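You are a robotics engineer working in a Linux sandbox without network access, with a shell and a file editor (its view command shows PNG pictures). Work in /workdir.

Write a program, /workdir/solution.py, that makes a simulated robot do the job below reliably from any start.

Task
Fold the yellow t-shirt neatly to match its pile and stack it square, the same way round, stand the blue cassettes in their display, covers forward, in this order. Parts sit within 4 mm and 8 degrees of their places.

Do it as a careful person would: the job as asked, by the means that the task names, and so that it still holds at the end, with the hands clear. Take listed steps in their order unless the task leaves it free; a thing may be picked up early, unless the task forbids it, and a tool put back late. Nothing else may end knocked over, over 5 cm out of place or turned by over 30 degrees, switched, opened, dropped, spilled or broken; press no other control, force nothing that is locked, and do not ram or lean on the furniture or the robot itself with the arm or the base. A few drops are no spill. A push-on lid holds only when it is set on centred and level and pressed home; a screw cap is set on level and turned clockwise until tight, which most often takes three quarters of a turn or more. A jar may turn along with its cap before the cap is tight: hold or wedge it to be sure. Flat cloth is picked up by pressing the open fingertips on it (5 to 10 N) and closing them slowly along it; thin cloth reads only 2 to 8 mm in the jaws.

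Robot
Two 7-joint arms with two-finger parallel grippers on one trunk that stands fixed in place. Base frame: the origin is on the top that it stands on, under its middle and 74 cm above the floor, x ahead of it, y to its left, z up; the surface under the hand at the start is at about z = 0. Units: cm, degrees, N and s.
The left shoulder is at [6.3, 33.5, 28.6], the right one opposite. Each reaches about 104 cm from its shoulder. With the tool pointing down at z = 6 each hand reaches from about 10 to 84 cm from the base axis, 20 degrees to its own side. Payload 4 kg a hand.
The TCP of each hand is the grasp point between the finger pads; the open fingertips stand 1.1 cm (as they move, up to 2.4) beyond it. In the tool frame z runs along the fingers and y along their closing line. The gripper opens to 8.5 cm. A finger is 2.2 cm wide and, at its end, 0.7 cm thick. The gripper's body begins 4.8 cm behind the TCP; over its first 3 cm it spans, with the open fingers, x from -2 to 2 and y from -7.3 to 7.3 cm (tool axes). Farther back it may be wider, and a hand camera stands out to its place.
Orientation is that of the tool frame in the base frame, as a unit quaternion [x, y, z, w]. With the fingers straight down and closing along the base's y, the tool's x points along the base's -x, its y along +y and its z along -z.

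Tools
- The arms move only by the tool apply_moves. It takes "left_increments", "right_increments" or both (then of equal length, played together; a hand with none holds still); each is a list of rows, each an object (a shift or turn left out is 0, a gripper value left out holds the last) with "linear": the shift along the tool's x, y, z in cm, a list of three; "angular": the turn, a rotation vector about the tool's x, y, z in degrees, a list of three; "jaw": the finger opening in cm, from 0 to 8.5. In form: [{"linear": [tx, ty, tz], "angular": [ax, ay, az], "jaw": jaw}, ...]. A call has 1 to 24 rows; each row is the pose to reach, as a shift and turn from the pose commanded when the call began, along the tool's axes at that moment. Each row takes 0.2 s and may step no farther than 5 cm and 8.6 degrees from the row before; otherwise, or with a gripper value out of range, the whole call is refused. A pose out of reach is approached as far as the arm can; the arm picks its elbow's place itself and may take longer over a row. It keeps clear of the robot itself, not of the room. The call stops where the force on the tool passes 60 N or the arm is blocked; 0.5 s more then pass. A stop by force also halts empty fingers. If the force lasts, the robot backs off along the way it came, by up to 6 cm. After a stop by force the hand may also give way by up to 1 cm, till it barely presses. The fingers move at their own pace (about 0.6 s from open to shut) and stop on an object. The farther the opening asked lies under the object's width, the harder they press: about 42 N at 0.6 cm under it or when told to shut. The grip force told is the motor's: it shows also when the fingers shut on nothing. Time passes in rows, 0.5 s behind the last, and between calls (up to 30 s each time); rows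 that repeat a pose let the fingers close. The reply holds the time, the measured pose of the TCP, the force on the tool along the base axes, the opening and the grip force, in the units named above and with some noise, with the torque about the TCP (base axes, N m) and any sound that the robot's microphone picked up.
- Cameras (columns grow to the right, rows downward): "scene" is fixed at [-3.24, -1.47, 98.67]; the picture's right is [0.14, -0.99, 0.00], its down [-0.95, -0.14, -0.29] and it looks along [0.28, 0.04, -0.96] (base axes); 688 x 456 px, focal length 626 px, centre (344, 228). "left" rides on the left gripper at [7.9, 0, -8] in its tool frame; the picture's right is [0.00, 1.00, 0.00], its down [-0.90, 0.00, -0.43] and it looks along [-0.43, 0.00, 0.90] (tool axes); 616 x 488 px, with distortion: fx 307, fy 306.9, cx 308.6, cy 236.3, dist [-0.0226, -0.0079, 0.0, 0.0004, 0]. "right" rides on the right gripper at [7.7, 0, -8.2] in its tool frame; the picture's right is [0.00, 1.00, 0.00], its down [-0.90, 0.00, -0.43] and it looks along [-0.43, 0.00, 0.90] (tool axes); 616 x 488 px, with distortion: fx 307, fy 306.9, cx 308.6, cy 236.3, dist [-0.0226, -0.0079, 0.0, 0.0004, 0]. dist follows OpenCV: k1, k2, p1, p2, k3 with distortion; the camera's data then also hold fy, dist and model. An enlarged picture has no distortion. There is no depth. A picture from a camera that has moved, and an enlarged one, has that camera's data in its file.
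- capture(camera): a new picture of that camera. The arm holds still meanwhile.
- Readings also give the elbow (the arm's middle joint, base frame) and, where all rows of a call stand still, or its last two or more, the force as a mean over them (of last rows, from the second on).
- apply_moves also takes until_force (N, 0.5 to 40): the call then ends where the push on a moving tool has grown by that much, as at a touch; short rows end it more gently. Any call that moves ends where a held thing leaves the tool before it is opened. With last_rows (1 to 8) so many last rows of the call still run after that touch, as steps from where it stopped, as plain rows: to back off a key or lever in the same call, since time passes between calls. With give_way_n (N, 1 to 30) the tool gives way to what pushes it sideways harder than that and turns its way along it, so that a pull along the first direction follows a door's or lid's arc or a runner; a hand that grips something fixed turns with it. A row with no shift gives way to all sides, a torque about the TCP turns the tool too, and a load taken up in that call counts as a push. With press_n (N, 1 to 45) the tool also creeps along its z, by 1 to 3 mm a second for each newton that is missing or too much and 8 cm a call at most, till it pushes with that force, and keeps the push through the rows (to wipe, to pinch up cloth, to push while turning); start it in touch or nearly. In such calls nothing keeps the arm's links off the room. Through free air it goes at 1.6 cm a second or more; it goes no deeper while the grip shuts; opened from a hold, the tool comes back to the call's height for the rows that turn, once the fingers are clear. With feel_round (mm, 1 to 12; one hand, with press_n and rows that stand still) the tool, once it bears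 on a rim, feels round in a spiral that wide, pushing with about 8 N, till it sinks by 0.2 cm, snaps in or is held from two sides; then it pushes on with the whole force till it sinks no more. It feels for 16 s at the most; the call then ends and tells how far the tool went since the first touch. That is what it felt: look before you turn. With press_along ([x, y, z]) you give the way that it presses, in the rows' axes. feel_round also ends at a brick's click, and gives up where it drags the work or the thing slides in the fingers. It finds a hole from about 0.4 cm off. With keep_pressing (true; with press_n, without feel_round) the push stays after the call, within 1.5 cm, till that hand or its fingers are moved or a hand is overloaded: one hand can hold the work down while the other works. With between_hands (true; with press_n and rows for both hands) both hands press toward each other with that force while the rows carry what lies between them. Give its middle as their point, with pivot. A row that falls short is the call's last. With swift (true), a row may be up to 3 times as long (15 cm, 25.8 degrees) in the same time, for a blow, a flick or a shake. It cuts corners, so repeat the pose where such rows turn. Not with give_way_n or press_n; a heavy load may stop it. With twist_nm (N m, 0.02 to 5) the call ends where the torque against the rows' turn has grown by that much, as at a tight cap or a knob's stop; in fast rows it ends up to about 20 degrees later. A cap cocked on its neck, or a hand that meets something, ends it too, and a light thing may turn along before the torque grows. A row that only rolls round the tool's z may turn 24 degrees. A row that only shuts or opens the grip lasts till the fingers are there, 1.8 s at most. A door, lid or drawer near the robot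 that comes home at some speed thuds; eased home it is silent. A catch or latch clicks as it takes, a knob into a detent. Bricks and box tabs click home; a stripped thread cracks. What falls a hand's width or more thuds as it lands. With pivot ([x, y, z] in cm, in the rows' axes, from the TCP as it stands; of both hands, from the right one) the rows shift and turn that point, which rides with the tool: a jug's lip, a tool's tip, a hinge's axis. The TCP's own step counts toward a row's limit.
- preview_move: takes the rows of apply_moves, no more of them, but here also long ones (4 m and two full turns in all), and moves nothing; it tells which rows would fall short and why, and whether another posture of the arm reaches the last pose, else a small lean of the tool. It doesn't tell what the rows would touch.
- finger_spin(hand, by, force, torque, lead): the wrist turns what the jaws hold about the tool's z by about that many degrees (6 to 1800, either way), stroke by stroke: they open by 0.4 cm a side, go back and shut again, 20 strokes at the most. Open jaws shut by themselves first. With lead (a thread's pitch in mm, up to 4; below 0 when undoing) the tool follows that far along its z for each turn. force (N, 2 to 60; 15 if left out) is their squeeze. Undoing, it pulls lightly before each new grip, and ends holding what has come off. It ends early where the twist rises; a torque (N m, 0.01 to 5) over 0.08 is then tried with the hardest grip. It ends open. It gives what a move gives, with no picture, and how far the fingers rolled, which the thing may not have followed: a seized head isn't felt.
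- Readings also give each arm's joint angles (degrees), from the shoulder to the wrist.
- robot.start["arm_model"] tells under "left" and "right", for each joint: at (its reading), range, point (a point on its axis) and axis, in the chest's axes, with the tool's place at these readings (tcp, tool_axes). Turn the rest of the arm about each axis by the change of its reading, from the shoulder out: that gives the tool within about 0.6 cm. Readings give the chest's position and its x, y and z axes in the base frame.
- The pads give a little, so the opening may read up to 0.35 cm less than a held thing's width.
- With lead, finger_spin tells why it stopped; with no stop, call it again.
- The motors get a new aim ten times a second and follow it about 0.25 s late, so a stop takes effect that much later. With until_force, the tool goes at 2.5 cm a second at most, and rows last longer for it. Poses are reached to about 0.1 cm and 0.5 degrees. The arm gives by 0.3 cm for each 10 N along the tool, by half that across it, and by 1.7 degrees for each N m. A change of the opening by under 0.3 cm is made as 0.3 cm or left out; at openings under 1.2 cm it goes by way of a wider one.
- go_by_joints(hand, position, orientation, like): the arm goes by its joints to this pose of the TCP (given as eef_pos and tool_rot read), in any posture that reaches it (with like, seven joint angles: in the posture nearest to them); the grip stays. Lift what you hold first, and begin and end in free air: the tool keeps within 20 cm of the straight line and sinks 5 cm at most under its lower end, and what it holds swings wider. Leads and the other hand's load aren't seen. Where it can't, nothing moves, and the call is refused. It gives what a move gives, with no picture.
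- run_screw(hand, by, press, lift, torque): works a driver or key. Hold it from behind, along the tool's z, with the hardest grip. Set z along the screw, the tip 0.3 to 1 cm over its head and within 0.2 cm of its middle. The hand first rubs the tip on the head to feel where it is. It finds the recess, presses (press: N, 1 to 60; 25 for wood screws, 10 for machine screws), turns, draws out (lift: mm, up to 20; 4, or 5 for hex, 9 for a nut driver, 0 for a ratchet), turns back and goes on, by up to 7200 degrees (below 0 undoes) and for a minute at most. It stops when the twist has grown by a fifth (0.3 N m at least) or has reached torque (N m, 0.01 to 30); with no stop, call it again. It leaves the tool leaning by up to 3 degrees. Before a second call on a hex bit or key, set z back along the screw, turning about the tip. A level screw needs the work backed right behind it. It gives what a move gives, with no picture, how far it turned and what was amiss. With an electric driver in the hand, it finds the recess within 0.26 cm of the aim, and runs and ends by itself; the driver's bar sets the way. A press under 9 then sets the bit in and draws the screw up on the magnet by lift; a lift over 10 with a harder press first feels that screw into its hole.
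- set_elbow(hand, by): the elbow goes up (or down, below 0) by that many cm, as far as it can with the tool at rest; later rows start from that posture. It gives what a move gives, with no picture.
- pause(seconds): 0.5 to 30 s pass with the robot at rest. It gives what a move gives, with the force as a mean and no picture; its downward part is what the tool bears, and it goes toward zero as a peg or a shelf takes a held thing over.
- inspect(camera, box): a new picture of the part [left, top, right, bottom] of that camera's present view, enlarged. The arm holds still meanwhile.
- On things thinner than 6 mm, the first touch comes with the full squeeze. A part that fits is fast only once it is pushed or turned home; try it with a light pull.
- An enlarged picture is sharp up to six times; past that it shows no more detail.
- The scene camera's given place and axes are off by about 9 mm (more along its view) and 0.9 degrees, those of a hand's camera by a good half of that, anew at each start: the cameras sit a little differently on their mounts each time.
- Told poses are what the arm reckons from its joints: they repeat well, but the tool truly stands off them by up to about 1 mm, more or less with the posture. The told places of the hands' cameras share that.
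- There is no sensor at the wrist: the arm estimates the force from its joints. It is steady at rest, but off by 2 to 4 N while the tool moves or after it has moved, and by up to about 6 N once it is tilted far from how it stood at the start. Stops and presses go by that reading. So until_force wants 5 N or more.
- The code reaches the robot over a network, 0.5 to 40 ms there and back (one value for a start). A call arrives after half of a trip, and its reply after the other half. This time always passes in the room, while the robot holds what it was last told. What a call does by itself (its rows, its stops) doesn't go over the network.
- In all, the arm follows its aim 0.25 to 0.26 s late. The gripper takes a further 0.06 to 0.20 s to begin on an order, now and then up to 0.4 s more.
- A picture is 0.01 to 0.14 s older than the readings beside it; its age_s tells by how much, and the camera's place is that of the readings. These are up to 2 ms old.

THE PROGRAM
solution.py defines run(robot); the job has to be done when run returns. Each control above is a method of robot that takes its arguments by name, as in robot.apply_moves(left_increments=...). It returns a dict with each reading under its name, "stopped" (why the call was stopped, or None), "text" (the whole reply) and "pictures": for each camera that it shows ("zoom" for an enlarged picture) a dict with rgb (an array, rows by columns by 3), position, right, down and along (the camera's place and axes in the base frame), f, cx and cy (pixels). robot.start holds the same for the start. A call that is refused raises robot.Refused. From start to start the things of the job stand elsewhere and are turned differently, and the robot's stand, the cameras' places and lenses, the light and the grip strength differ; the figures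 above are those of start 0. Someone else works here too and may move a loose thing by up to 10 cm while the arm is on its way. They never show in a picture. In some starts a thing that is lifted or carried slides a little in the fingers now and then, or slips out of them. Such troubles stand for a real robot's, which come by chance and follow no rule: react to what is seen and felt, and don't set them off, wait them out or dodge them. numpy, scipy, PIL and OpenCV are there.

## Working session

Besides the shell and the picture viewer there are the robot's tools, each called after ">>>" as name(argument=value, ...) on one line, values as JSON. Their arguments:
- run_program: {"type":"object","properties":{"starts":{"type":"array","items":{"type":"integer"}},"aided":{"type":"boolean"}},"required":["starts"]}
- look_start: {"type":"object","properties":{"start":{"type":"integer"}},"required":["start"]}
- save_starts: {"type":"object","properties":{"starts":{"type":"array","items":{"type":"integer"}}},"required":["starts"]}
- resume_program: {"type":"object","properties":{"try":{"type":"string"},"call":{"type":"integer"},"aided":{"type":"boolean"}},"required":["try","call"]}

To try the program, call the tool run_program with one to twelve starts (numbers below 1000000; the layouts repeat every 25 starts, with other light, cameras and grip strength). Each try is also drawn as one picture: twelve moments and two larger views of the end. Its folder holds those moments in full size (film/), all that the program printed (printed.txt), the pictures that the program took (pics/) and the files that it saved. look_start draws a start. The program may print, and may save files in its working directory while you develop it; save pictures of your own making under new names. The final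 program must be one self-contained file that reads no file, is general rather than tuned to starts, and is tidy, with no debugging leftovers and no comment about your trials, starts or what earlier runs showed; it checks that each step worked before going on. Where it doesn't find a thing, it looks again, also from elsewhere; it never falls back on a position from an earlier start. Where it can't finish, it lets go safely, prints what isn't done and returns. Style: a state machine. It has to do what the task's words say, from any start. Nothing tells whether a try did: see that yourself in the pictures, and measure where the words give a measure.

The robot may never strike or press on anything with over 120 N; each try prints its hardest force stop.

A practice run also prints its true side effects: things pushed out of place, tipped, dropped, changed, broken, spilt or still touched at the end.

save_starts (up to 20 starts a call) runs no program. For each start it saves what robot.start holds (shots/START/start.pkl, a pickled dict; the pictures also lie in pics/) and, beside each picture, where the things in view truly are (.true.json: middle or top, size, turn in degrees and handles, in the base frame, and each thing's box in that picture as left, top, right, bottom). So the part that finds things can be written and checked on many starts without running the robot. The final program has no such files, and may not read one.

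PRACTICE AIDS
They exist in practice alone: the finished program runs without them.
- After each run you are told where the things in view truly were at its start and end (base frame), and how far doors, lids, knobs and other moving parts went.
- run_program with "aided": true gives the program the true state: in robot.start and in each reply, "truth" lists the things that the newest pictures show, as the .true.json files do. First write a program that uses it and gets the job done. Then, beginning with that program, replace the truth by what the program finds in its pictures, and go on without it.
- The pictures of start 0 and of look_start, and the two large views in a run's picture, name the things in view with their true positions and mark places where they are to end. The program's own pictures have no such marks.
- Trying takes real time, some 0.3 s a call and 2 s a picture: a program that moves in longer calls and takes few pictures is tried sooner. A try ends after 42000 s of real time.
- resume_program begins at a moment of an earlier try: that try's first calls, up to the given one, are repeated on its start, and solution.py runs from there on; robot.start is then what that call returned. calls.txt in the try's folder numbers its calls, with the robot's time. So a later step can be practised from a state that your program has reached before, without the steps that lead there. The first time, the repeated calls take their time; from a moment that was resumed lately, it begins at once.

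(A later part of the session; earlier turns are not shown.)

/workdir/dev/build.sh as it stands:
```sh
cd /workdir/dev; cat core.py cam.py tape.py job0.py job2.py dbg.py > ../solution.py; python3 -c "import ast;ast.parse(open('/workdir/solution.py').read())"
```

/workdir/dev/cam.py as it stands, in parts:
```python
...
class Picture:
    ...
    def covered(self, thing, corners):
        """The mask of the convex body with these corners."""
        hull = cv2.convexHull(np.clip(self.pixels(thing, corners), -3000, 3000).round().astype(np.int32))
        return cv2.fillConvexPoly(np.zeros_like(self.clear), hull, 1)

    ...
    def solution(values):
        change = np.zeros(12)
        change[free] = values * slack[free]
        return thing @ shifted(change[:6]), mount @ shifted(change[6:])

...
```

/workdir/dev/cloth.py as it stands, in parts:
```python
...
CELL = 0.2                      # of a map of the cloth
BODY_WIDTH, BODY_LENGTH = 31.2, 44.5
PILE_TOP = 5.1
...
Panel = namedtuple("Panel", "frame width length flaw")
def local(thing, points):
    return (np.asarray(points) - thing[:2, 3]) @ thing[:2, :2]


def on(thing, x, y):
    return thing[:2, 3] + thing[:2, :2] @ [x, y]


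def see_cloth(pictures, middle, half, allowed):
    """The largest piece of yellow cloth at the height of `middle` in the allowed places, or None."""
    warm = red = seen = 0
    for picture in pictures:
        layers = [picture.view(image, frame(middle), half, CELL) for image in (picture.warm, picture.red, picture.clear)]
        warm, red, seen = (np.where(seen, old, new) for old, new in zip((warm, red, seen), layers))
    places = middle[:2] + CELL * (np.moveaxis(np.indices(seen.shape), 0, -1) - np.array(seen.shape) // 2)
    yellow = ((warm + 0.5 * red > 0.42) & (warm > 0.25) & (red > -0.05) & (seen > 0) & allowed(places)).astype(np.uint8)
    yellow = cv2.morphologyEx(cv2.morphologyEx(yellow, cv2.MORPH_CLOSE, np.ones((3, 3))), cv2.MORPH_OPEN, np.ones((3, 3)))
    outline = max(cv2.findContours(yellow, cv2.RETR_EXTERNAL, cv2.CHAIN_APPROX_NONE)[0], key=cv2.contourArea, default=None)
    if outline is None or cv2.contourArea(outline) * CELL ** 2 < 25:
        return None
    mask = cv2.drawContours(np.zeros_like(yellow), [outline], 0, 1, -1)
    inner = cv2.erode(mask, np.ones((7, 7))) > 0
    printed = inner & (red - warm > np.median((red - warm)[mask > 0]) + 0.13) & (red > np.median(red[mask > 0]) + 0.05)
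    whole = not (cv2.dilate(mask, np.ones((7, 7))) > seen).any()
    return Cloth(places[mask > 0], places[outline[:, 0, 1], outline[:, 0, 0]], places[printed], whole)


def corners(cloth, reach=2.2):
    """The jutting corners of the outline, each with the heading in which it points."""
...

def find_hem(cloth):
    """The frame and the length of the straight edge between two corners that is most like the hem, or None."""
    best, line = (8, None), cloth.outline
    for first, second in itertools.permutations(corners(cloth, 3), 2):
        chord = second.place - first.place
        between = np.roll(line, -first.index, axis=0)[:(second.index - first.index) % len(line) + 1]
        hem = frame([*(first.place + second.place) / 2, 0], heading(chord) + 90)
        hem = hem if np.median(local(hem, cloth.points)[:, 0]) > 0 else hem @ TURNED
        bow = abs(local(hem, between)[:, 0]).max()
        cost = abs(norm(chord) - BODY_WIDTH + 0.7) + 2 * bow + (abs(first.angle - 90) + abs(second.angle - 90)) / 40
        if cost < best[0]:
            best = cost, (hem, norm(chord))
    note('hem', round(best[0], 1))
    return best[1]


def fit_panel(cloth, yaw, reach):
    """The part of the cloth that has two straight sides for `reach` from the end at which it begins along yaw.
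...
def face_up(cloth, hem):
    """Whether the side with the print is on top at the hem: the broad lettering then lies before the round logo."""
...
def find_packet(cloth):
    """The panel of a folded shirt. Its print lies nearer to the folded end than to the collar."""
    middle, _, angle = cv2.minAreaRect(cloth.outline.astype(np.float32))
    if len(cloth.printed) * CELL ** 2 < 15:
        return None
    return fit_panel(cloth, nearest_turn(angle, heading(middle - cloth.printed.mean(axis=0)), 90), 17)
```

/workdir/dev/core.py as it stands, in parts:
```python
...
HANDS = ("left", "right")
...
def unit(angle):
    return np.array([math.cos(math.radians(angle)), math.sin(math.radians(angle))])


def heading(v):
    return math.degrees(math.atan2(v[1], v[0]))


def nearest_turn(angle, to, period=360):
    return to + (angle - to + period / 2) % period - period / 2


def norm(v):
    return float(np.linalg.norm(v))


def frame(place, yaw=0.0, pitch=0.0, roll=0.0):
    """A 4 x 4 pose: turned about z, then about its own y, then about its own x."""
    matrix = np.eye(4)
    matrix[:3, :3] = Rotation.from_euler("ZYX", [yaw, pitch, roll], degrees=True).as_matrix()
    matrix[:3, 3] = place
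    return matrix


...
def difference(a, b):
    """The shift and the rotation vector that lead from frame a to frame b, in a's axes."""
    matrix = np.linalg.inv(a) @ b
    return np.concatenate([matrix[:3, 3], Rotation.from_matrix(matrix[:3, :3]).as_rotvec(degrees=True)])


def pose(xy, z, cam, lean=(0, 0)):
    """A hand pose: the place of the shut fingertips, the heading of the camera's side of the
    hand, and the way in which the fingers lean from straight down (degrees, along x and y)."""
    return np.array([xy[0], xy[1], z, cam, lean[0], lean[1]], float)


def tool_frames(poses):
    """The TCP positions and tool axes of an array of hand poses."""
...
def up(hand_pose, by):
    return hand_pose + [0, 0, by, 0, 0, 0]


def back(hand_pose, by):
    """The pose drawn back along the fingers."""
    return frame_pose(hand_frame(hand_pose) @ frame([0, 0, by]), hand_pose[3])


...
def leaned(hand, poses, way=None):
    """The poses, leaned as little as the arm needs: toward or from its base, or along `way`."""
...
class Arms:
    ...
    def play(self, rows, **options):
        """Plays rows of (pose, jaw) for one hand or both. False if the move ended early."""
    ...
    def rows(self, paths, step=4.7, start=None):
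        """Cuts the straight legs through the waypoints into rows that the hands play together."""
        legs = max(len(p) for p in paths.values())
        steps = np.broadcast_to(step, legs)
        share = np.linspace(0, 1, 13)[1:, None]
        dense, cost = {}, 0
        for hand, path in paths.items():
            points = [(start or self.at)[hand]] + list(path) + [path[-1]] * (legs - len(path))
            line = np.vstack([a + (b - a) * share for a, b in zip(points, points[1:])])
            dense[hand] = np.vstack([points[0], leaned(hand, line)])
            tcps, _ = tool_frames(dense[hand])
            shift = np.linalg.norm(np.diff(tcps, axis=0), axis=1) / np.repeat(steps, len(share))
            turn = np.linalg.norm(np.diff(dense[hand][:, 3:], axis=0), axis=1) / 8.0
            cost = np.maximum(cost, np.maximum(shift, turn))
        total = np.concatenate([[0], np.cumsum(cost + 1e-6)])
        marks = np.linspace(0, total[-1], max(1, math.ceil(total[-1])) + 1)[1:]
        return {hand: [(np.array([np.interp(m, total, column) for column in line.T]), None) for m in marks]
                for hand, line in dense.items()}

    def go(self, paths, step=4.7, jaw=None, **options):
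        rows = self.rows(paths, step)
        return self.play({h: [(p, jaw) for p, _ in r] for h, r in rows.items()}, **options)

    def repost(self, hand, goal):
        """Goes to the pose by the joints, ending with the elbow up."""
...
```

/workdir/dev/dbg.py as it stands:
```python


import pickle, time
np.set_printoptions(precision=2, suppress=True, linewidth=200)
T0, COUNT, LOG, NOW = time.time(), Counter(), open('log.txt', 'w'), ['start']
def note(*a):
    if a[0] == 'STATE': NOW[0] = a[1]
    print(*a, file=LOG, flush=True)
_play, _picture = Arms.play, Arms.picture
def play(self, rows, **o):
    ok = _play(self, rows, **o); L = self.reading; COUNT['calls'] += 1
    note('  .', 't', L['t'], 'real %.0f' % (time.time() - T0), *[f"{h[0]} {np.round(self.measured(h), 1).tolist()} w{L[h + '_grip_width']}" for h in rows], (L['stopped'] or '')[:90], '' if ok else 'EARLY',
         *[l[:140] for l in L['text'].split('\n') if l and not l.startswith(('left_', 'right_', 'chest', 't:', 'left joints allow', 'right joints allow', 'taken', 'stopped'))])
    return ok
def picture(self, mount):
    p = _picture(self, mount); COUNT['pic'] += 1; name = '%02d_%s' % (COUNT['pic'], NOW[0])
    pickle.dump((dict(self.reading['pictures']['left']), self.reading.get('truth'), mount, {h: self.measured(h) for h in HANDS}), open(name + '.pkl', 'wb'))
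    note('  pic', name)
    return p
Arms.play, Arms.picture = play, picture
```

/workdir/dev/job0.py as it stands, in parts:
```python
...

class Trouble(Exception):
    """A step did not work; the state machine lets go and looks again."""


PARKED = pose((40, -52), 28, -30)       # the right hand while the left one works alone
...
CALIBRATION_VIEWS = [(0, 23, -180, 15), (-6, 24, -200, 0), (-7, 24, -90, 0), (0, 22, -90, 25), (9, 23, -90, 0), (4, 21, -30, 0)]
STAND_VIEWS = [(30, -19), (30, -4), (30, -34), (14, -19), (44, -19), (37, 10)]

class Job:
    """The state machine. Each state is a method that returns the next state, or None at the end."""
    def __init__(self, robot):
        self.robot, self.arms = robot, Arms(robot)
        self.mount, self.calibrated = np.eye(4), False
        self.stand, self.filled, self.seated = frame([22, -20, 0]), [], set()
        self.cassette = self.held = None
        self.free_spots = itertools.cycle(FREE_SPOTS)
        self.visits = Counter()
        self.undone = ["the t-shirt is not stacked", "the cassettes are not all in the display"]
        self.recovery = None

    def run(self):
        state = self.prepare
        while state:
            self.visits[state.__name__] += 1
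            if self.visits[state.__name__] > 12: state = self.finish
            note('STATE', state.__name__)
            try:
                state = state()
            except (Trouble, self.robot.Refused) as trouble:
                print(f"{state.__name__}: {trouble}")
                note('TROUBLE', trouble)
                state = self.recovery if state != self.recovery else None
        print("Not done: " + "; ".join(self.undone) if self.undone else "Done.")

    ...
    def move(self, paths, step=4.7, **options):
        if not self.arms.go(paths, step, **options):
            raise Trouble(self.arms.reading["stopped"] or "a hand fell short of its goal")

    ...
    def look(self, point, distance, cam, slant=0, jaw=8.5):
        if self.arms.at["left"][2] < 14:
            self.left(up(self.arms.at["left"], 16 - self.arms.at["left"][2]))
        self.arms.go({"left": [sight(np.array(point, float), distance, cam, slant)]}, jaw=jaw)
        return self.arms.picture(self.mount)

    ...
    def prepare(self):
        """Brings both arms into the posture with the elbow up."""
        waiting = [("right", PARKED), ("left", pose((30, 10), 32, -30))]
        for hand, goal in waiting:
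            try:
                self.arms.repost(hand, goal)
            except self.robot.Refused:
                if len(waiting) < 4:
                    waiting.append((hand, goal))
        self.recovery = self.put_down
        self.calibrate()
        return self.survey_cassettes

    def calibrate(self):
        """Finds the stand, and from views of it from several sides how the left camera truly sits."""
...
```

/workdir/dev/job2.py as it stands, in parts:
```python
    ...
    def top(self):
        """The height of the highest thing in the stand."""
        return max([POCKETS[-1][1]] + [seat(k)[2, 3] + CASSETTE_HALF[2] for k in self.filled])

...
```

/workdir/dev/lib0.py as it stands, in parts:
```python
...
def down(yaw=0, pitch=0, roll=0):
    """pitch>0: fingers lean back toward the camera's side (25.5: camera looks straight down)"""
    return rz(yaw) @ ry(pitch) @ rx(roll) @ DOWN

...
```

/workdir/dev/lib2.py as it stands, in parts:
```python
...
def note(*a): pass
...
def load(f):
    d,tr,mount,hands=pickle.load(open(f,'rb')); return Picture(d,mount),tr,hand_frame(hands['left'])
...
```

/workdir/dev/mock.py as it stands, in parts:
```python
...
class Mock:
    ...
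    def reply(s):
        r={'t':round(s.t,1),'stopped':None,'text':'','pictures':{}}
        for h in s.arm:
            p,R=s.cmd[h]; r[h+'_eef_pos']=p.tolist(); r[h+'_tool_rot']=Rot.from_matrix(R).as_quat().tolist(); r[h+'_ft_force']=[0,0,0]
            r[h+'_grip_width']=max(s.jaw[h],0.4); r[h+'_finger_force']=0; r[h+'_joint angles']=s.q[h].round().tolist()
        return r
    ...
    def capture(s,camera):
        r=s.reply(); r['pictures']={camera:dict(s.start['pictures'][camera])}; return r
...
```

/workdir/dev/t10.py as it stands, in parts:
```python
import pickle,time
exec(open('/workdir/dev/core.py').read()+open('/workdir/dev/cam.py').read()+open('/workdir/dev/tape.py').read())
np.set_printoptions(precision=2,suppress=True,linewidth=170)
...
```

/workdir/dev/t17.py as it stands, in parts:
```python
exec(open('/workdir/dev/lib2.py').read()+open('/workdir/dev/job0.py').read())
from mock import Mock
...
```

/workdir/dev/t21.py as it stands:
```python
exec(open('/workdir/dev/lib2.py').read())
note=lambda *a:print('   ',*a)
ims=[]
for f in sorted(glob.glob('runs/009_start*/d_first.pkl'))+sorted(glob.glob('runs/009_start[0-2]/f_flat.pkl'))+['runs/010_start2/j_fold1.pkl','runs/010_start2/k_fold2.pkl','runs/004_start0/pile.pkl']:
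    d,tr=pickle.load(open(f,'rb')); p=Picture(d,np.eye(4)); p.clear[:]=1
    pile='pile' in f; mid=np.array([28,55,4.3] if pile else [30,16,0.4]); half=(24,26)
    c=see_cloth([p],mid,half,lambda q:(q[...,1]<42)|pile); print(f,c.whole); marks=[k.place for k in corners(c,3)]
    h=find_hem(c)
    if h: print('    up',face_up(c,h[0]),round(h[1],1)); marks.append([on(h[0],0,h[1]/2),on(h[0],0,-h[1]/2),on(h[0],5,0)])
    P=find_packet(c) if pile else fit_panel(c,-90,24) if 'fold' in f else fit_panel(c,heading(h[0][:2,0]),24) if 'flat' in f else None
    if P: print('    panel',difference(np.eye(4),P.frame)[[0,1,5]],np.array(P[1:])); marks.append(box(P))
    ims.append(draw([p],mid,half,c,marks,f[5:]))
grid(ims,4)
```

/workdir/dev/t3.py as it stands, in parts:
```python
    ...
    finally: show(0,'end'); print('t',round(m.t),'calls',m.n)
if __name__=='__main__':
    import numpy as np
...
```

View /workdir/dev/v.png

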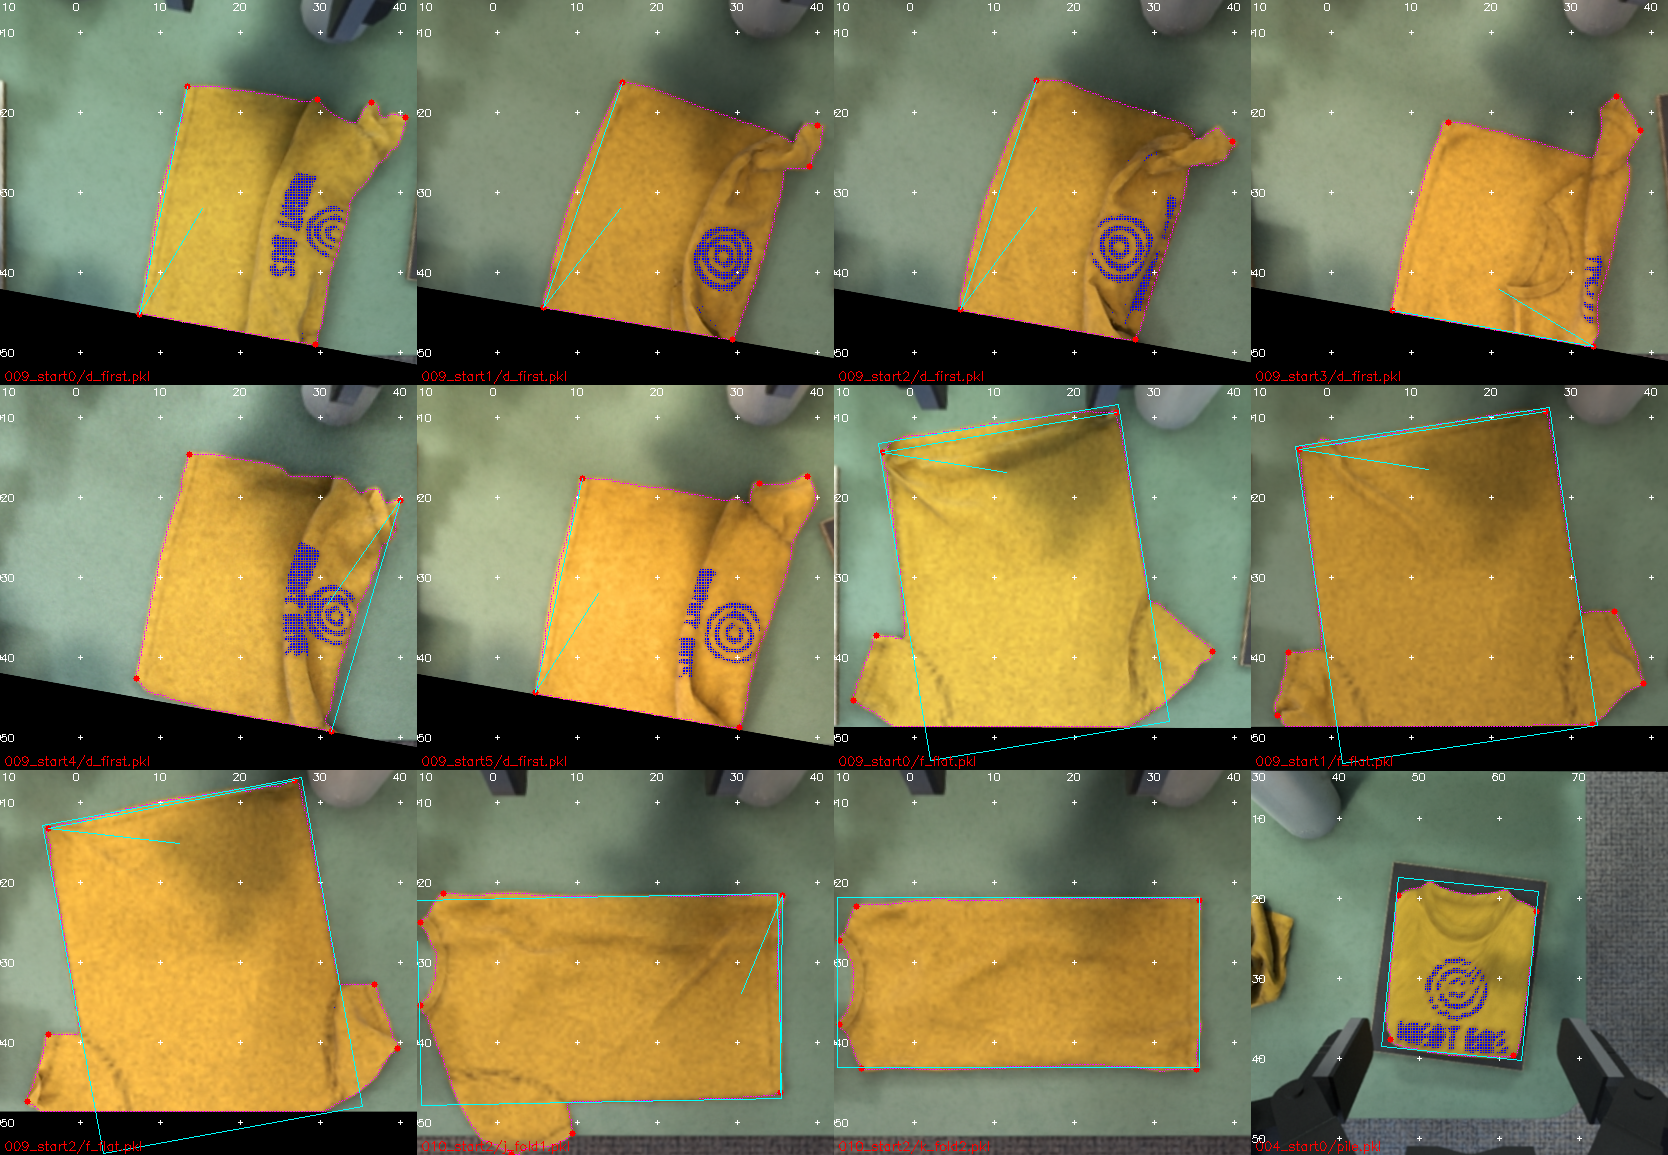

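```bash
cd /workdir; python3 - <<'E'
t=open('dev/cloth.py').read()
t=t.replace('''def see_cloth(pictures, middle, half, allowed):
    """The largest piece of yellow cloth at the height of `middle` in the allowed places, or None."""''','''def see_cloth(pictures, middle, half):
    """The largest piece of yellow cloth within `half` of `middle`, mapped at that height; or None."""''')
t=t.replace(" & (seen > 0) & allowed(places))"," & (seen > 0))").replace("places = middle[:2] +","places = np.array(middle[:2]) +")
t=t.replace('''def find_hem(cloth):
    """The frame and the length of the straight edge between two corners that is most like the hem, or None."""''','''def find_hem(cloth):
    """The frame and the length of the edge that is most like the hem, or None:
    straight between two square corners, as long as the body is wide, and far from the print."""''')
t=t.replace('''        if cost < best[0]:''','''        cost += 3 * ((local(hem, cloth.printed)[:, 0] < 9).sum() * CELL ** 2 > 5)
        if cost < best[0]:''')
open('dev/cloth.py','w').write(t)
j=open('dev/job0.py').read()
j=j.replace('''        self.recovery = self.put_down
        self.calibrate()
        return self.survey_cassettes''','''        self.recovery = self.let_go
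        self.calibrate()
        return self.survey_pile''')
j=j.replace("        self.cassette = self.held = None\n","        self.cassette = self.held = None\n        self.pile = self.cloth = self.panel = self.face = None\n")
j=j.replace('''class Trouble(Exception):''','''class Trouble(Exception):''')
j=j.replace('''STAND_VIEWS =''','''WAITING = pose((30, -20), 24, 60)       # the right hand while the left one looks at the shirt
SHIRT_VIEWS = [((37, 16, 0), 52, 0, 2), ((16, 16, 0), 55, 0, -20), ((48, 16, 0), 50, 0, 12)]
PILE_VIEWS = [(29, 55), (38, 55), (22, 55)]
TABLE_MAP = (29, 16, 0.4), (34, 56)
WORK_AREA = (29.5, 17, 0.4), (19.5, 24)         # where both hands can pinch cloth
SPREAD = frame([12, 11.5, 0], 10)               # the spread shirt
STRIP = frame([30.5, 37, 0], -90)               # the shirt while its sides are folded
FOLDED_WIDTH, FOLDED_LENGTH = 17.8, 21.8        # between the lines at which the shirt is pinched to fold it
STAND_VIEWS =''')
open('dev/job0.py','w').write(j)
E
cat >> dev/cloth.py <<'E'


def both(middle, line, half, z, cams, lean=(0, 0), inward=(0, 0)):
    """The poses of two hands on a line that runs from the right one to the left one; `cams` count from that line."""
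    return {hand: pose(np.add(middle, side * half * unit(line)), z, line + cam, np.subtract(lean, side * tilt * unit(line)))
            for hand, side, cam, tilt in zip(HANDS, (1, -1), cams, inward)}


def paths(*stops):
    return {hand: [stop[hand] for stop in stops] for hand in stops[0]}
E
cat > dev/job1.py <<'E'

    # ---- handling cloth

    def pinch(self, goals, over=1.5):
        """Presses the open fingertips on the cloth and shuts them along it."""
        goals = {hand: leaned(hand, goal, unit(goal[3]))[0] for hand, goal in goals.items()}
        self.move({hand: [up(self.arms.at[hand], max(0, 18 - self.arms.at[hand][2])), up(goal, 17), up(goal, over)]
                   for hand, goal in goals.items()}, jaw=4)
        self.arms.play({hand: [(self.arms.at[hand], jaw) for jaw in [None] * 7 + [2.9, 1.8, 0.8, 0]] for hand in goals}, press_n=7)
        self.check_hold(goals)

    def check_hold(self, hands):
        if not all(self.holds_cloth(hand) for hand in hands):
            raise Trouble("a hand does not hold the cloth")

    def holds_cloth(self, hand):
        return 0.07 < self.arms.width(hand) < 2.2

    def carry(self, *stops, **options):
        self.move(paths(*stops), **options)
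        self.check_hold(stops[0])

    def lay(self, *stops, step=3.6):
        """Trails the cloth along the stops, lets go at the last one and draws the fingers out."""
        rows = self.arms.rows(paths(*stops), step)
        ends = {hand: row[-1][0] for hand, row in rows.items()}
        away = self.arms.rows({hand: [back(end, 7)] for hand, end in ends.items()}, 3.5, ends)
        if not self.arms.play({hand: rows[hand] + [(end, None), (end, 2.5)] + away[hand] for hand, end in ends.items()}):
            raise Trouble(self.arms.reading["stopped"] or "a hand fell short of its goal")

    def withdraw(self):
        """Takes the right hand out of the view, while the left one rises."""
        left, right = (self.arms.at[hand] for hand in HANDS)
        self.arms.go({"left": [up(left, max(0, 22 - left[2])), pose(0.5 * (left[:2] + (34, 24)), max(left[2], 34), left[3] / 2)],
                      "right": [up(right, max(0, 20 - right[2])), WAITING]}, jaw=4)

    def see_shirt(self, area=TABLE_MAP):
        """Maps the shirt on the table, from as many views as that takes."""
        pictures, cloth = [], None
        pile = [(x, y, z) for x in (-1.5, self.pile.length + 1.5) for y in (-11, 11) for z in (0, PILE_TOP + 0.5)]
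        for view in SHIRT_VIEWS:
            picture = self.look(*view)
            picture.clear &= 1 - picture.covered(self.pile.frame, pile)
            pictures.append(picture)
            cloth = see_cloth(pictures, *area)
            if cloth and cloth.whole:
                break
        if cloth is None:
            raise Trouble("the t-shirt is not to be seen")
        self.pictures = pictures
        return cloth

    def see_pile(self, height):
        """The panel of the pile as it shows from straight above, or None."""
        for place in ([] if self.pile is None else [on(self.pile.frame, self.pile.length / 2, 0)]) + PILE_VIEWS:
            middle = (*place, height)
            cloth = see_cloth([self.look(middle, 45, 0)], middle, (20, 18))
            panel = cloth and cloth.whole and find_packet(cloth)
            note('pile', panel and (difference(np.eye(4), panel.frame)[[0, 1, 5]], np.array(panel[1:])))
            if panel:
                return panel
        return None

    def let_go(self):
        """After a trouble: trails what is still held over the middle of the table and lets go."""
        holding = [hand for hand in HANDS if self.holds_cloth(hand)]
        if len(holding) == 2:
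            self.arms.play({"left": [(self.arms.at["left"], 4)] * 2})
            holding.remove("left")
        for hand in HANDS:
            if hand not in holding:
                at = self.arms.at[hand]
                self.arms.go({hand: [up(at, max(0, 20 - at[2])), WAITING if hand == "right" else pose((36, 46), 36, 0)]}, jaw=4)
        for hand in holding:
            at = self.arms.at[hand]
            cam = -20 if hand == "left" else 60
            way = [up(at, max(0, 45 - at[2])), pose((42, 26), 45, cam), pose((38, 22), 36, cam), pose((30, 0), 4, cam)]
            self.lay(*({hand: stop} for stop in way))
        return self.survey_shirt

    # ---- the t-shirt

    def survey_pile(self):
        self.pile = self.see_pile(PILE_TOP - 1.5)
        if self.pile is None:
            raise Trouble("the pile is not to be seen")
        return self.survey_shirt

    def survey_shirt(self):
        """Sees how far the shirt is spread, and picks the step that takes it further."""
        self.withdraw()
        self.cloth = self.see_shirt()
        found = find_hem(self.cloth)
        if found is None:
            self.face = None
            return self.open_shirt
        hem, width = found
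        self.face = face_up(self.cloth, hem) if self.face is None else self.face
        body = fit_panel(self.cloth, heading(hem[:2, 0]), 23)
        along, across = local(body.frame, self.cloth.points).T
        note('body', self.face, difference(np.eye(4), body.frame)[[0, 1, 5]], np.array(body[1:]), across.min(), across.max())
        if abs(body.width - BODY_WIDTH) < 2 and body.flaw < 1.5 and along.max() > 35 and min(across.max(), -across.min()) > 18.5:
            self.face = len(self.cloth.printed) * CELL ** 2 > 20
            if self.face and (abs(difference(SPREAD, body.frame)) < [5, 7, 1, 1, 1, 20]).all():
                self.panel = body
                return self.fold_first_side
        self.panel = Panel(hem, width, 0, 0)
        return self.spread_shirt

    def open_shirt(self):
        """Takes the shirt by the corners that lie farthest apart, its cuffs, stretches it and lays it down."""
        def rank(corner, other):
            return norm(corner.place - other) - 0.03 * corner.angle

        found = corners(see_cloth(self.pictures, *WORK_AREA))
        pair = max(itertools.combinations(found, 2), key=lambda c: rank(c[0], c[1].place) - 0.03 * c[1].angle)
        first = min(pair, key=lambda corner: corner.place[1])
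        grip = pose(first.place - 1.7 * unit(first.outward), 0, nearest_turn(first.outward, -40))
        self.pinch({"right": grip})
        self.carry({"right": pose(first.place, 4, grip[3])}, {"right": pose((38, 0), 9, -50)}, step=3.5)
        second = max(corners(self.see_shirt(WORK_AREA)), key=lambda corner: rank(corner, self.arms.at["right"][:2]))
        self.pinch({"left": pose(second.place - 1.7 * unit(second.outward), 0, -22)})
        middle, line, cams = np.array([30, 5]), 165, (-180, -180)
        self.carry({"left": up(self.arms.at["left"], 12), "right": pose((42, 0), 14, -35)}, both(middle, line, 22, 32, cams))
        self.arms.go(paths(both(middle, line, 28, 32, cams)), 0.5, until_force=5)
        self.check_hold(HANDS)
        half = norm(self.arms.at["left"][:2] - self.arms.at["right"][:2]) / 2 - 0.7
        self.lay(*(both(middle + way * unit(73), line, span, z, cams)
                   for way, span, z in ((8, half, 25), (18, half - 1.5, 16), (26, 19, 8), (30, 16, 2.5))))
        self.face = None
        return self.survey_shirt

    def spread_shirt(self):
        """Lifts the shirt by the corners of its hem, so that the print will be on top,
        and drags it in over the table's edge."""
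        hem, half, cams = self.panel.frame, self.panel.width / 2 - 0.8, (-180, 0)
        line = nearest_turn(heading(hem[:2, 0]) + (90 if self.face else -90), 80)
        turning = not -35 < line < 195
        line = nearest_turn(line + 180 * turning, 80)
        self.pinch(both(on(hem, 0.8, 0), line, half, 0, cams))
        lift = [both(np.clip(on(hem, way, 0), (22, 10), (48, 24)), line, half, z, cams) for way, z in ((6, 22), (12, 40))]
        if turning and not self.face:
            self.carry(*lift, both((33, 31), 165, half, 44, cams))
            self.lay(both((32, 29), 165, half, 28, cams), both((30, 14), 165, half, 10, cams),
                     both((28, 5), 165, half - 0.5, 1, cams, (0, -20)))
            self.face = True
            return self.survey_shirt
        axis = heading(SPREAD[:2, 0])
        self.carry(*lift, both((42, 20), (line + axis + 90) / 2, half, 42, cams),
                   *(both(on(SPREAD, way, 0), axis + 90, half, z, cams) for way, z in ((43, 40), (45, 22))))
        self.lay(*(both(on(SPREAD, way, 0), axis + 90, half - slack, z, cams, (-lean, 0))
                   for way, slack, z, lean in ((36, 0, 6, 0), (12, 0, 3, 0), (2, 0, 2, 22), (0, 0.5, 0.8, 26))))
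        self.face = not turning
        return self.survey_shirt

    def fold_first_side(self):
        """Lifts the shirt along the line of its right fold, and drags it in over the table's edge with that side under."""
        fold = self.panel.frame @ frame([1.6, -FOLDED_WIDTH / 2 - 0.7, 0])
        half, cams = min(18.5, (48 - fold[0, 3]) / fold[0, 0] / 2), (-180, 0)
        line = heading(fold[:2, 0]) + 180
        self.pinch(both(on(fold, half, 0), line, half, 0, cams))
        y = STRIP[1, 3] - 1.6 - half
        self.carry(both(on(fold, half, 7), line, half, 14, cams), both(on(fold, half + 3, 14), line - 5, half, 30, cams),
                   both((48, y), 125, half, 31, cams), both((57, y), 90, half, 29, cams), both((57, y), 90, half, 19, cams))
        self.lay(*(both((x, y), 90, half - slack, z, cams, (-lean, 0))
                   for x, slack, z, lean in ((46, 0, 16, 0), (36, 0, 11, 0), (27, 0, 4, 20), (23, 0.3, 0.8, 28))))
        return self.survey_strip

    def survey_strip(self):
        """Measures the shirt after a fold along its length."""
        self.withdraw()
        self.cloth = self.see_shirt()
        self.panel = strip = fit_panel(self.cloth, heading(STRIP[:2, 0]), 23)
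        right, left = np.percentile(local(strip.frame, self.cloth.outline)[:, 1], (0, 100)) * [-1, 1] - strip.width / 2
        note('strip', difference(np.eye(4), strip.frame)[[0, 1, 5]], np.array(strip[1:]), right, left)
        if strip.flaw > 1.8 or right > 1.8 or abs(strip.length - BODY_LENGTH) > 3 or strip.width < FOLDED_WIDTH - 2:
            raise Trouble("the fold is not neat")
        return self.stack_shirt if strip.width < FOLDED_WIDTH + 2 and left < 1.8 else self.fold_second_side

    def fold_second_side(self):
        """Lifts the shirt along the line of its left fold, and lays it back with that side under."""
        half, cams = 18.2, (-180, 0)
        fold = self.panel.frame @ frame([1.6 + half, FOLDED_WIDTH - self.panel.width / 2, 0])
        line, outward = heading(fold[:2, 0]) + 180, fold[:2, 1]
        self.pinch(both(on(fold, 0, 0), line, half, 0, cams))
        self.lay(*(both(on(fold, 0, way), line, half - slack, z, cams, lean * outward) for way, slack, z, lean in (
            (-4, 0, 7, 0), (-11, 0, 13, 0), (-9.5, 0, 12, 0), (-4.5, 0, 5, 20), (-1.6, 0.3, 1, 28))), step=3)
        return self.survey_strip

    def stack_shirt(self):
        """Lifts the strip across its middle, so that it doubles, and lays it on the pile with the collar on top."""
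        cross = self.panel.frame @ frame([self.panel.length - FOLDED_LENGTH, 0, 0])
        half, cams, inward = self.panel.width / 2 - 1.6, (-180, -180), (0, 22)
        line, pile = nearest_turn(heading(cross[:2, 0]) - 90, 180), self.pile.frame
        across, away = nearest_turn(heading(pile[:2, 0]) - 90, 90), -pile[:2, 0]
        self.pinch(both(on(cross, 0, 0), line, half, 0, cams, inward=(0, 15)), over=2)
        self.carry(both(on(cross, 0, 0), line, half, 14, cams, inward=(0, 15)),
                   both(on(cross, -6, 0), line - 5, half, 30, cams, inward=(0, 15)),
                   both((28, 42), (line + across) / 2, half, 31, cams, (-5, 0), (0, 18)),
                   both(on(pile, 24, 0), across, half, 29, cams, -15 * away, inward))
        self.lay(*(both(on(pile, way, 0), across, half, PILE_TOP + z, cams, lean * away, inward) for way, z, lean in (
            (23, 21, -12), (12, 11.5, 5), (4, 4.4, 20), (1.2, 1.7, 30))), step=3)
        return self.survey_stack

    def survey_stack(self):
        """Compares the outline of the stack with that of the pile before."""
        self.withdraw()
        stack = self.see_pile(PILE_TOP + 0.5)
        note('stack', stack and difference(self.pile.frame, stack.frame)[[0, 1, 5]])
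        self.undone.pop(0)
        return self.finish
E
echo 'cd /workdir/dev; cat core.py cam.py tape.py cloth.py job0.py job1.py job2.py ${1:-dbg.py} > ../solution.py; python3 -c "import ast;ast.parse(open(\"/workdir/solution.py\").read())"' > dev/build.sh; sh dev/build.sh
cat > dev/t22.py <<'E'
exec(open('/workdir/dev/lib2.py').read()+''.join(open('/workdir/dev/'+f).read() for f in('job0.py','job1.py','job2.py')))
from mock import Mock
import json
def truth(s):
    out={}
    for f in glob.glob(f'shots/{s}/pics/*.true.json'):
        tr=json.load(open(f)); tr=tr if isinstance(tr,list) else tr.get('things',tr)
        for t in tr: out[(t['name'],round(t['centre'][2]))]=t
    return out
def job():
    m=Mock(0,False); J=Job(m); J.arms.repost('right',PARKED); J.arms.repost('left',pose((30,10),32,-30)); return m,J
def rep(name,m):
    print(name,'t%.0f'%m.t,[(n,round(w[0],1),w[1],round(e[0],1)) for n,w,e in m.bad]); m.bad=[]; m.n=0; m.t=0
def views(J):
    J.withdraw()
    for v in SHIRT_VIEWS[:2]: J.look(*v)
Mock.capture=lambda s,camera:dict(s.reply(),pictures={camera:dict(s.start['pictures'][camera])})
if __name__=='__main__':
    m,J=job(); J.look((29,55,4),45,0); views(J); J.look(*SHIRT_VIEWS[2]); rep('views',m)
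    for face in (True,False):
        for c,yaw in (((31,10),73),((35,10),76),((29,9),66)):
            J.face=face; J.panel=Panel(frame([*c,0],yaw),31,0,0); J.spread_shirt(); views(J); rep(f'spread {face} {c}',m)
    for face in (True,False):
        J.face=face; J.panel=Panel(frame([11,11.5,0],10),31,0,0); J.spread_shirt(); views(J); rep(f'respread {face}',m)
    J.panel=Panel(frame([11,11.5,0],10),31,0,0); J.fold_first_side(); views(J); rep('fold1',m)
    J.panel=Panel(frame([34,37,0],-90),24.6,44.5,0); J.fold_second_side(); views(J); rep('fold2',m)
    for s in range(25):
        P=[t for (n,z),t in truth(s).items() if 'folded' in n]
        if not P: continue
        t=max(P,key=lambda t:t['centre'][2]); J.pile=Panel(frame([*t['centre'][:2],0],t['yaw']+90)@frame([-11.4,0,0]),18.9,22.9,0)
        J.panel=Panel(STRIP,17.8,44.5,0); J.stack_shirt(); J.withdraw(); J.look((*t['centre'][:2],5),45,0); rep(f"stack {s} {t['centre'][:2]} {t['yaw']}",m); views(J)
E
cd /workdir; PYTHONPATH=dev timeout 550 python3 dev/t22.py | cut -c1-200
```

```text
Traceback (most recent call last):
  File "/workdir/dev/t22.py", line 1, in <module>
    exec(open('/workdir/dev/lib2.py').read()+''.join(open('/workdir/dev/'+f).read() for f in('job0.py','job1.py','job2.py')))
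    ~~~~^^^^^^^^^^^^^^^^^^^^^^^^^^^^^^^^^^^^^^^^^^^^^^^^^^^^^^^^^^^^^^^^^^^^^^^^^^^^^^^^^^^^^^^^^^^^^^^^^^^^^^^^^^^^^^^^^^^^^
  File "<string>", line 3, in <module>
  File "<string>", line 5, in <module>
ModuleNotFoundError: No module named 'cv2'
```

```bash
cd /workdir; timeout 550 python3 dev/t22.py | cut -c1-200
```

```text
views t20 []
spread True (31, 10) t22 []
spread True (35, 10) t22 []
spread True (29, 9) t21 []
spread False (31, 10) t26 [(1, np.float64(0.1), 'L.cam-R.vision', np.float64(0.0))]
spread False (35, 10) t26 [(1, np.float64(0.8), 'L.cam-R.vision', np.float64(0.0)), (2, np.float64(0.3), 'L.upper-R.fore', np.float64(0.0)), (4, np.float64(-4.1), 'L.fore-R.fore', np.float64(0.0))]
spread False (29, 9) t26 [(1, np.float64(-1.3), 'L.cam-R.vision', np.float64(0.0)), (2, np.float64(0.8), 'L.cam-R.vision', np.float64(0.0)), (4, np.float64(-2.2), 'L.fore-R.fore', np.float64(0.0))]
respread True t21 [(1, np.float64(0.1), 'L.vision-R.cam', np.float64(0.0)), (2, np.float64(0.1), 'L.vision-R.cam', np.float64(0.0)), (3, np.float64(0.7), 'L.vision-R.cam', np.float64(0.0))]
respread False t21 [(1, np.float64(0.1), 'L.vision-R.cam', np.float64(0.0)), (2, np.float64(0.1), 'L.vision-R.cam', np.float64(0.0)), (3, np.float64(0.8), 'L.vision-R.cam', np.float64(0.0))]
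fold1 t21 []
fold2 t15 []
```

```bash
cd /workdir; ls shots/3 shots/3/pics; python3 - <<'E'
import json,glob
for s in range(25):
    o=set()
    for f in glob.glob(f'shots/{s}/**/*.true.json',recursive=True):
        tr=json.load(open(f)); tr=tr if isinstance(tr,list) else tr.get('things',tr)
        for t in tr:
            if 'shirt' in t['name'] and 'kids' not in t['name']: o.add((t['name'][:6],*t['centre'],t['yaw']))
    print(s,sorted(o))
E
```

```text
shots/3:
pics
start.pkl

shots/3/pics:
000_left.json
000_left.png
000_left.true.json
000_right.json
000_right.png
000_right.true.json
000_scene.json
000_scene.png
000_scene.true.json
0 []
1 []
2 []
3 []
4 []
5 []
6 []
7 []
8 []
9 []
10 []
11 []
12 []
13 []
14 []
15 []
16 []
17 []
18 []
19 []
20 []
21 []
22 []
23 []
24 []
```

```bash
cd /workdir; python3 - <<'E'
import pickle,glob
o={}
for f in glob.glob('runs/0*/*.pkl'):
    try: tr=pickle.load(open(f,'rb'))[1]
    except Exception: continue
    for t in tr or []:
        if 'shirt board' in t['name']: o[int(f.split('start')[1].split('/')[0])%25]=(*t['centre'][:2],t['yaw'])
print(sorted(o.items()))
j=open('dev/job1.py').read()
j=j.replace('''        lift = [both(np.clip(on(hem, way, 0), (22, 10), (48, 24)), line, half, z, cams) for way, z in ((6, 22), (12, 40))]
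''','''        axis = heading(SPREAD[:2, 0])
        lift = [both(np.clip(on(hem, 6, 0), (22, 10), (48, 24)), line, half, 22, cams)]
''')
j=j.replace('''        axis = heading(SPREAD[:2, 0])
        self.carry(*lift, both((42, 20), (line + axis + 90) / 2, half, 42, cams),
''','''        self.carry(*lift, both((39, 17), 0.65 * line + 0.35 * (axis + 90), half, 38, cams),
                   both((45, 19), 0.3 * line + 0.7 * (axis + 90), half, 42, cams),
''')
open('dev/job1.py','w').write(j)
t=open('dev/t22.py').read()
a=t.index("    for s in range(25)")
t=t[:a]+'''    for c in ((26,53,77),(26,56,77),(26,56,90),(26,53,114),(26,56,114),(32,56,77),(32,53,114),(32,56,114),(28,56,88)):
        J.pile=Panel(frame([*c[:2],0],c[2]+90)@frame([-11.4,0,0]),18.9,22.9,0)
        J.panel=Panel(STRIP,17.8,44.5,0); J.stack_shirt(); J.withdraw(); J.look((*c[:2],5),45,0); rep(f"stack {c}",m); views(J)
'''
t=t.replace("(n,round(w[0],1),w[1],round(e[0],1))","(n,'%.1f'%w[0],w[1],'%.1f'%e[0])")
open('dev/t22.py','w').write(t)
E
timeout 550 python3 dev/t22.py | cut -c1-200
```

```text
[(0, (29.0, 54.4, 83.0)), (1, (31.3, 55.6, 75.0)), (2, (27.7, 55.7, 87.0)), (3, (30.7, 52.3, 96.0)), (4, (25.8, 55.7, 93.0)), (5, (31.3, 55.4, 112.0))]
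views t20 []
spread True (31, 10) t21 []
spread True (35, 10) t21 [(6, '0.8', 'L.upper-pole', '0.0')]
spread True (29, 9) t21 []
spread False (31, 10) t25 [(1, '0.1', 'L.cam-R.vision', '0.0'), (2, '-0.0', 'L.upper-R.fore', '0.0'), (4, '-1.4', 'L.upper-R.fore', '0.0')]
spread False (35, 10) t25 [(1, '0.8', 'L.cam-R.vision', '0.0'), (4, '-0.4', 'L.upper-R.fore', '0.0')]
spread False (29, 9) t26 [(1, '-1.3', 'L.cam-R.vision', '0.0'), (2, '0.8', 'L.cam-R.vision', '0.0'), (4, '-0.8', 'L.upper-R.fore', '0.0')]
respread True t21 [(1, '0.1', 'L.vision-R.cam', '0.0'), (2, '0.1', 'L.vision-R.cam', '0.0'), (3, '0.7', 'L.vision-R.cam', '0.0')]
respread False t20 [(1, '0.1', 'L.vision-R.cam', '0.0'), (2, '0.1', 'L.vision-R.cam', '0.0'), (3, '0.7', 'L.vision-R.cam', '0.0')]
fold1 t21 []
fold2 t15 []
stack (26, 53, 77) t21 [(3, '-3.7', 'L.upper-R.vision', '0.0'), (4, '-3.4', 'L.upper-R.vision', '0.0'), (5, '-4.8', 'R.upper-pole', '0.0')]
stack (26, 56, 77) t25 [(2, '0.7', 'L.upper-pole', '0.0'), (4, '-1.7', 'L.fore-R.upper', '0.0'), (5, '-1.7', 'L.fore-R.upper', '0.0'), (6, '-3.2', 'L.upper-R.vision', '0.0'), (7, '-3.0', 'L.upper-R.vi
stack (26, 56, 90) t24 [(2, '0.8', 'L.upper-pole', '0.0'), (4, '-3.3', 'L.fore-R.upper', '0.0'), (5, '-3.3', 'L.fore-R.upper', '0.0'), (6, '-0.4', 'L.fore-R.fore', '0.0'), (7, '0.5', 'R.upper-pole', 'Traceback (most recent call last):
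  File "/workdir/dev/t22.py", line 29, in <module>
    J.panel=Panel(STRIP,17.8,44.5,0); J.stack_shirt(); J.withdraw(); J.look((*c[:2],5),45,0); rep(f"stack {c}",m); views(J)
                                      ~~~~~~~~~~~~~^^
  File "<string>", line 346, in stack_shirt
  File "<string>", line 168, in carry
  File "<string>", line 88, in move
  File "<string>", line 206, in go
  File "<string>", line 171, in play
  File "/workdir/dev/mock.py", line 50, in apply_moves
    if not kw.get('swift') and (st>5 or tu>8.6): raise s.Refused(f'{h} row {i} step {st} turn {tu}')
                                                 ^^^^^^^^^^^^^^^^^^^^^^^^^^^^^^^^^^^^^^^^^^^^^^^^^^^
mock.Mock.Refused: right row 12 step 3.7925178152733148 turn 8.633087900163654
```

```bash
cd /workdir; python3 - <<'E'
c=open('dev/core.py').read()
c=c.replace("tcps, _ = tool_frames(dense[hand])","tcps, axes = tool_frames(dense[hand])")
c=c.replace("turn = np.linalg.norm(np.diff(dense[hand][:, 3:], axis=0), axis=1) / 8.0","turn = np.degrees(Rotation.from_matrix(axes[:-1].transpose(0, 2, 1) @ axes[1:]).magnitude()) / 8.2")
open('dev/core.py','w').write(c)
j=open('dev/job1.py').read()
j=j.replace("(-5, 0), (0, 18)),","(-12, 0), (0, 18)),").replace("half, 29, cams, -15 * away, inward))","half, 29, cams, -27 * away, inward))").replace("(23, 21, -12), (12, 11.5, 5)","(23, 21, -27), (12, 11.5, -3)")
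open('dev/job1.py','w').write(j)
t=open('dev/t22.py').read()
t=t.replace("        J.pile=Panel","        m,J=job(); views(J); m.bad=[]; m.n=0; J.pile=Panel").replace("            J.face=face; J.panel=Panel(frame([*c","            m,J=job(); views(J); m.bad=[]; m.n=0; J.face=face; J.panel=Panel(frame([*c")
open('dev/t22.py','w').write(t)
E
timeout 550 python3 dev/t22.py | cut -c1-200
```

```text
views t19 []
spread True (31, 10) t36 []
spread True (35, 10) t36 []
spread True (29, 9) t36 []
spread False (31, 10) t39 [(1, '0.1', 'L.cam-R.vision', '0.0')]
spread False (35, 10) t39 [(1, '0.8', 'L.cam-R.vision', '0.0')]
spread False (29, 9) t40 [(1, '-1.3', 'L.cam-R.vision', '0.0'), (2, '0.9', 'L.cam-R.vision', '0.0'), (4, '0.6', 'L.upper-R.fore', '0.0')]
respread True t20 [(1, '0.1', 'L.vision-R.cam', '0.0'), (2, '0.1', 'L.vision-R.cam', '0.0'), (3, '0.7', 'L.vision-R.cam', '0.0')]
respread False t20 [(1, '0.1', 'L.vision-R.cam', '0.0'), (2, '0.1', 'L.vision-R.cam', '0.0'), (3, '0.8', 'L.vision-R.cam', '0.0')]
fold1 t21 []
fold2 t15 []
stack (26, 53, 77) t36 [(3, '0.1', 'L.upper-R.cam', '0.0'), (4, '-2.0', 'R.upper-pole', '0.0'), (5, '-4.8', 'R.upper-pole', '0.0')]
stack (26, 56, 77) t36 [(3, '-0.0', 'L.upper-R.cam', '0.0'), (4, '-1.5', 'L.base-R.fore', '0.0'), (5, '-7.1', 'R.upper-pole', '0.0')]
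stack (26, 56, 90) t35 []
stack (26, 53, 114) t33 []
stack (26, 56, 114) t34 []
stack (32, 56, 77) t36 [(4, '1.3', 'R.upper-pole', '0.0'), (5, '-3.5', 'R.upper-pole', '0.0')]
stack (32, 53, 114) t33 []
stack (32, 56, 114) t34 []
stack (28, 56, 88) t35 []
```

```bash
cd /workdir; sed -i 's/self.visits\[state.__name__\] > 12/self.visits[state.__name__] > 12 or self.arms.reading["t"] > TMAX/' dev/job0.py; cat >> dev/dbg.py <<'E'
TMAX = 300
_carry = Job.carry
def carry(self, *a, **o):
    _carry(self, *a, **o)
    if len(a) > 1 and len(a[0]) == 2:
        r = self.robot.capture(camera='scene'); COUNT['pic'] += 1
        pickle.dump((dict(r['pictures']['scene']), r.get('truth')), open('%02d_%s_scene.pk' % (COUNT['pic'], NOW[0]), 'wb'))
Job.carry = carry
E
sh dev/build.sh
```

```text
(no output)
```

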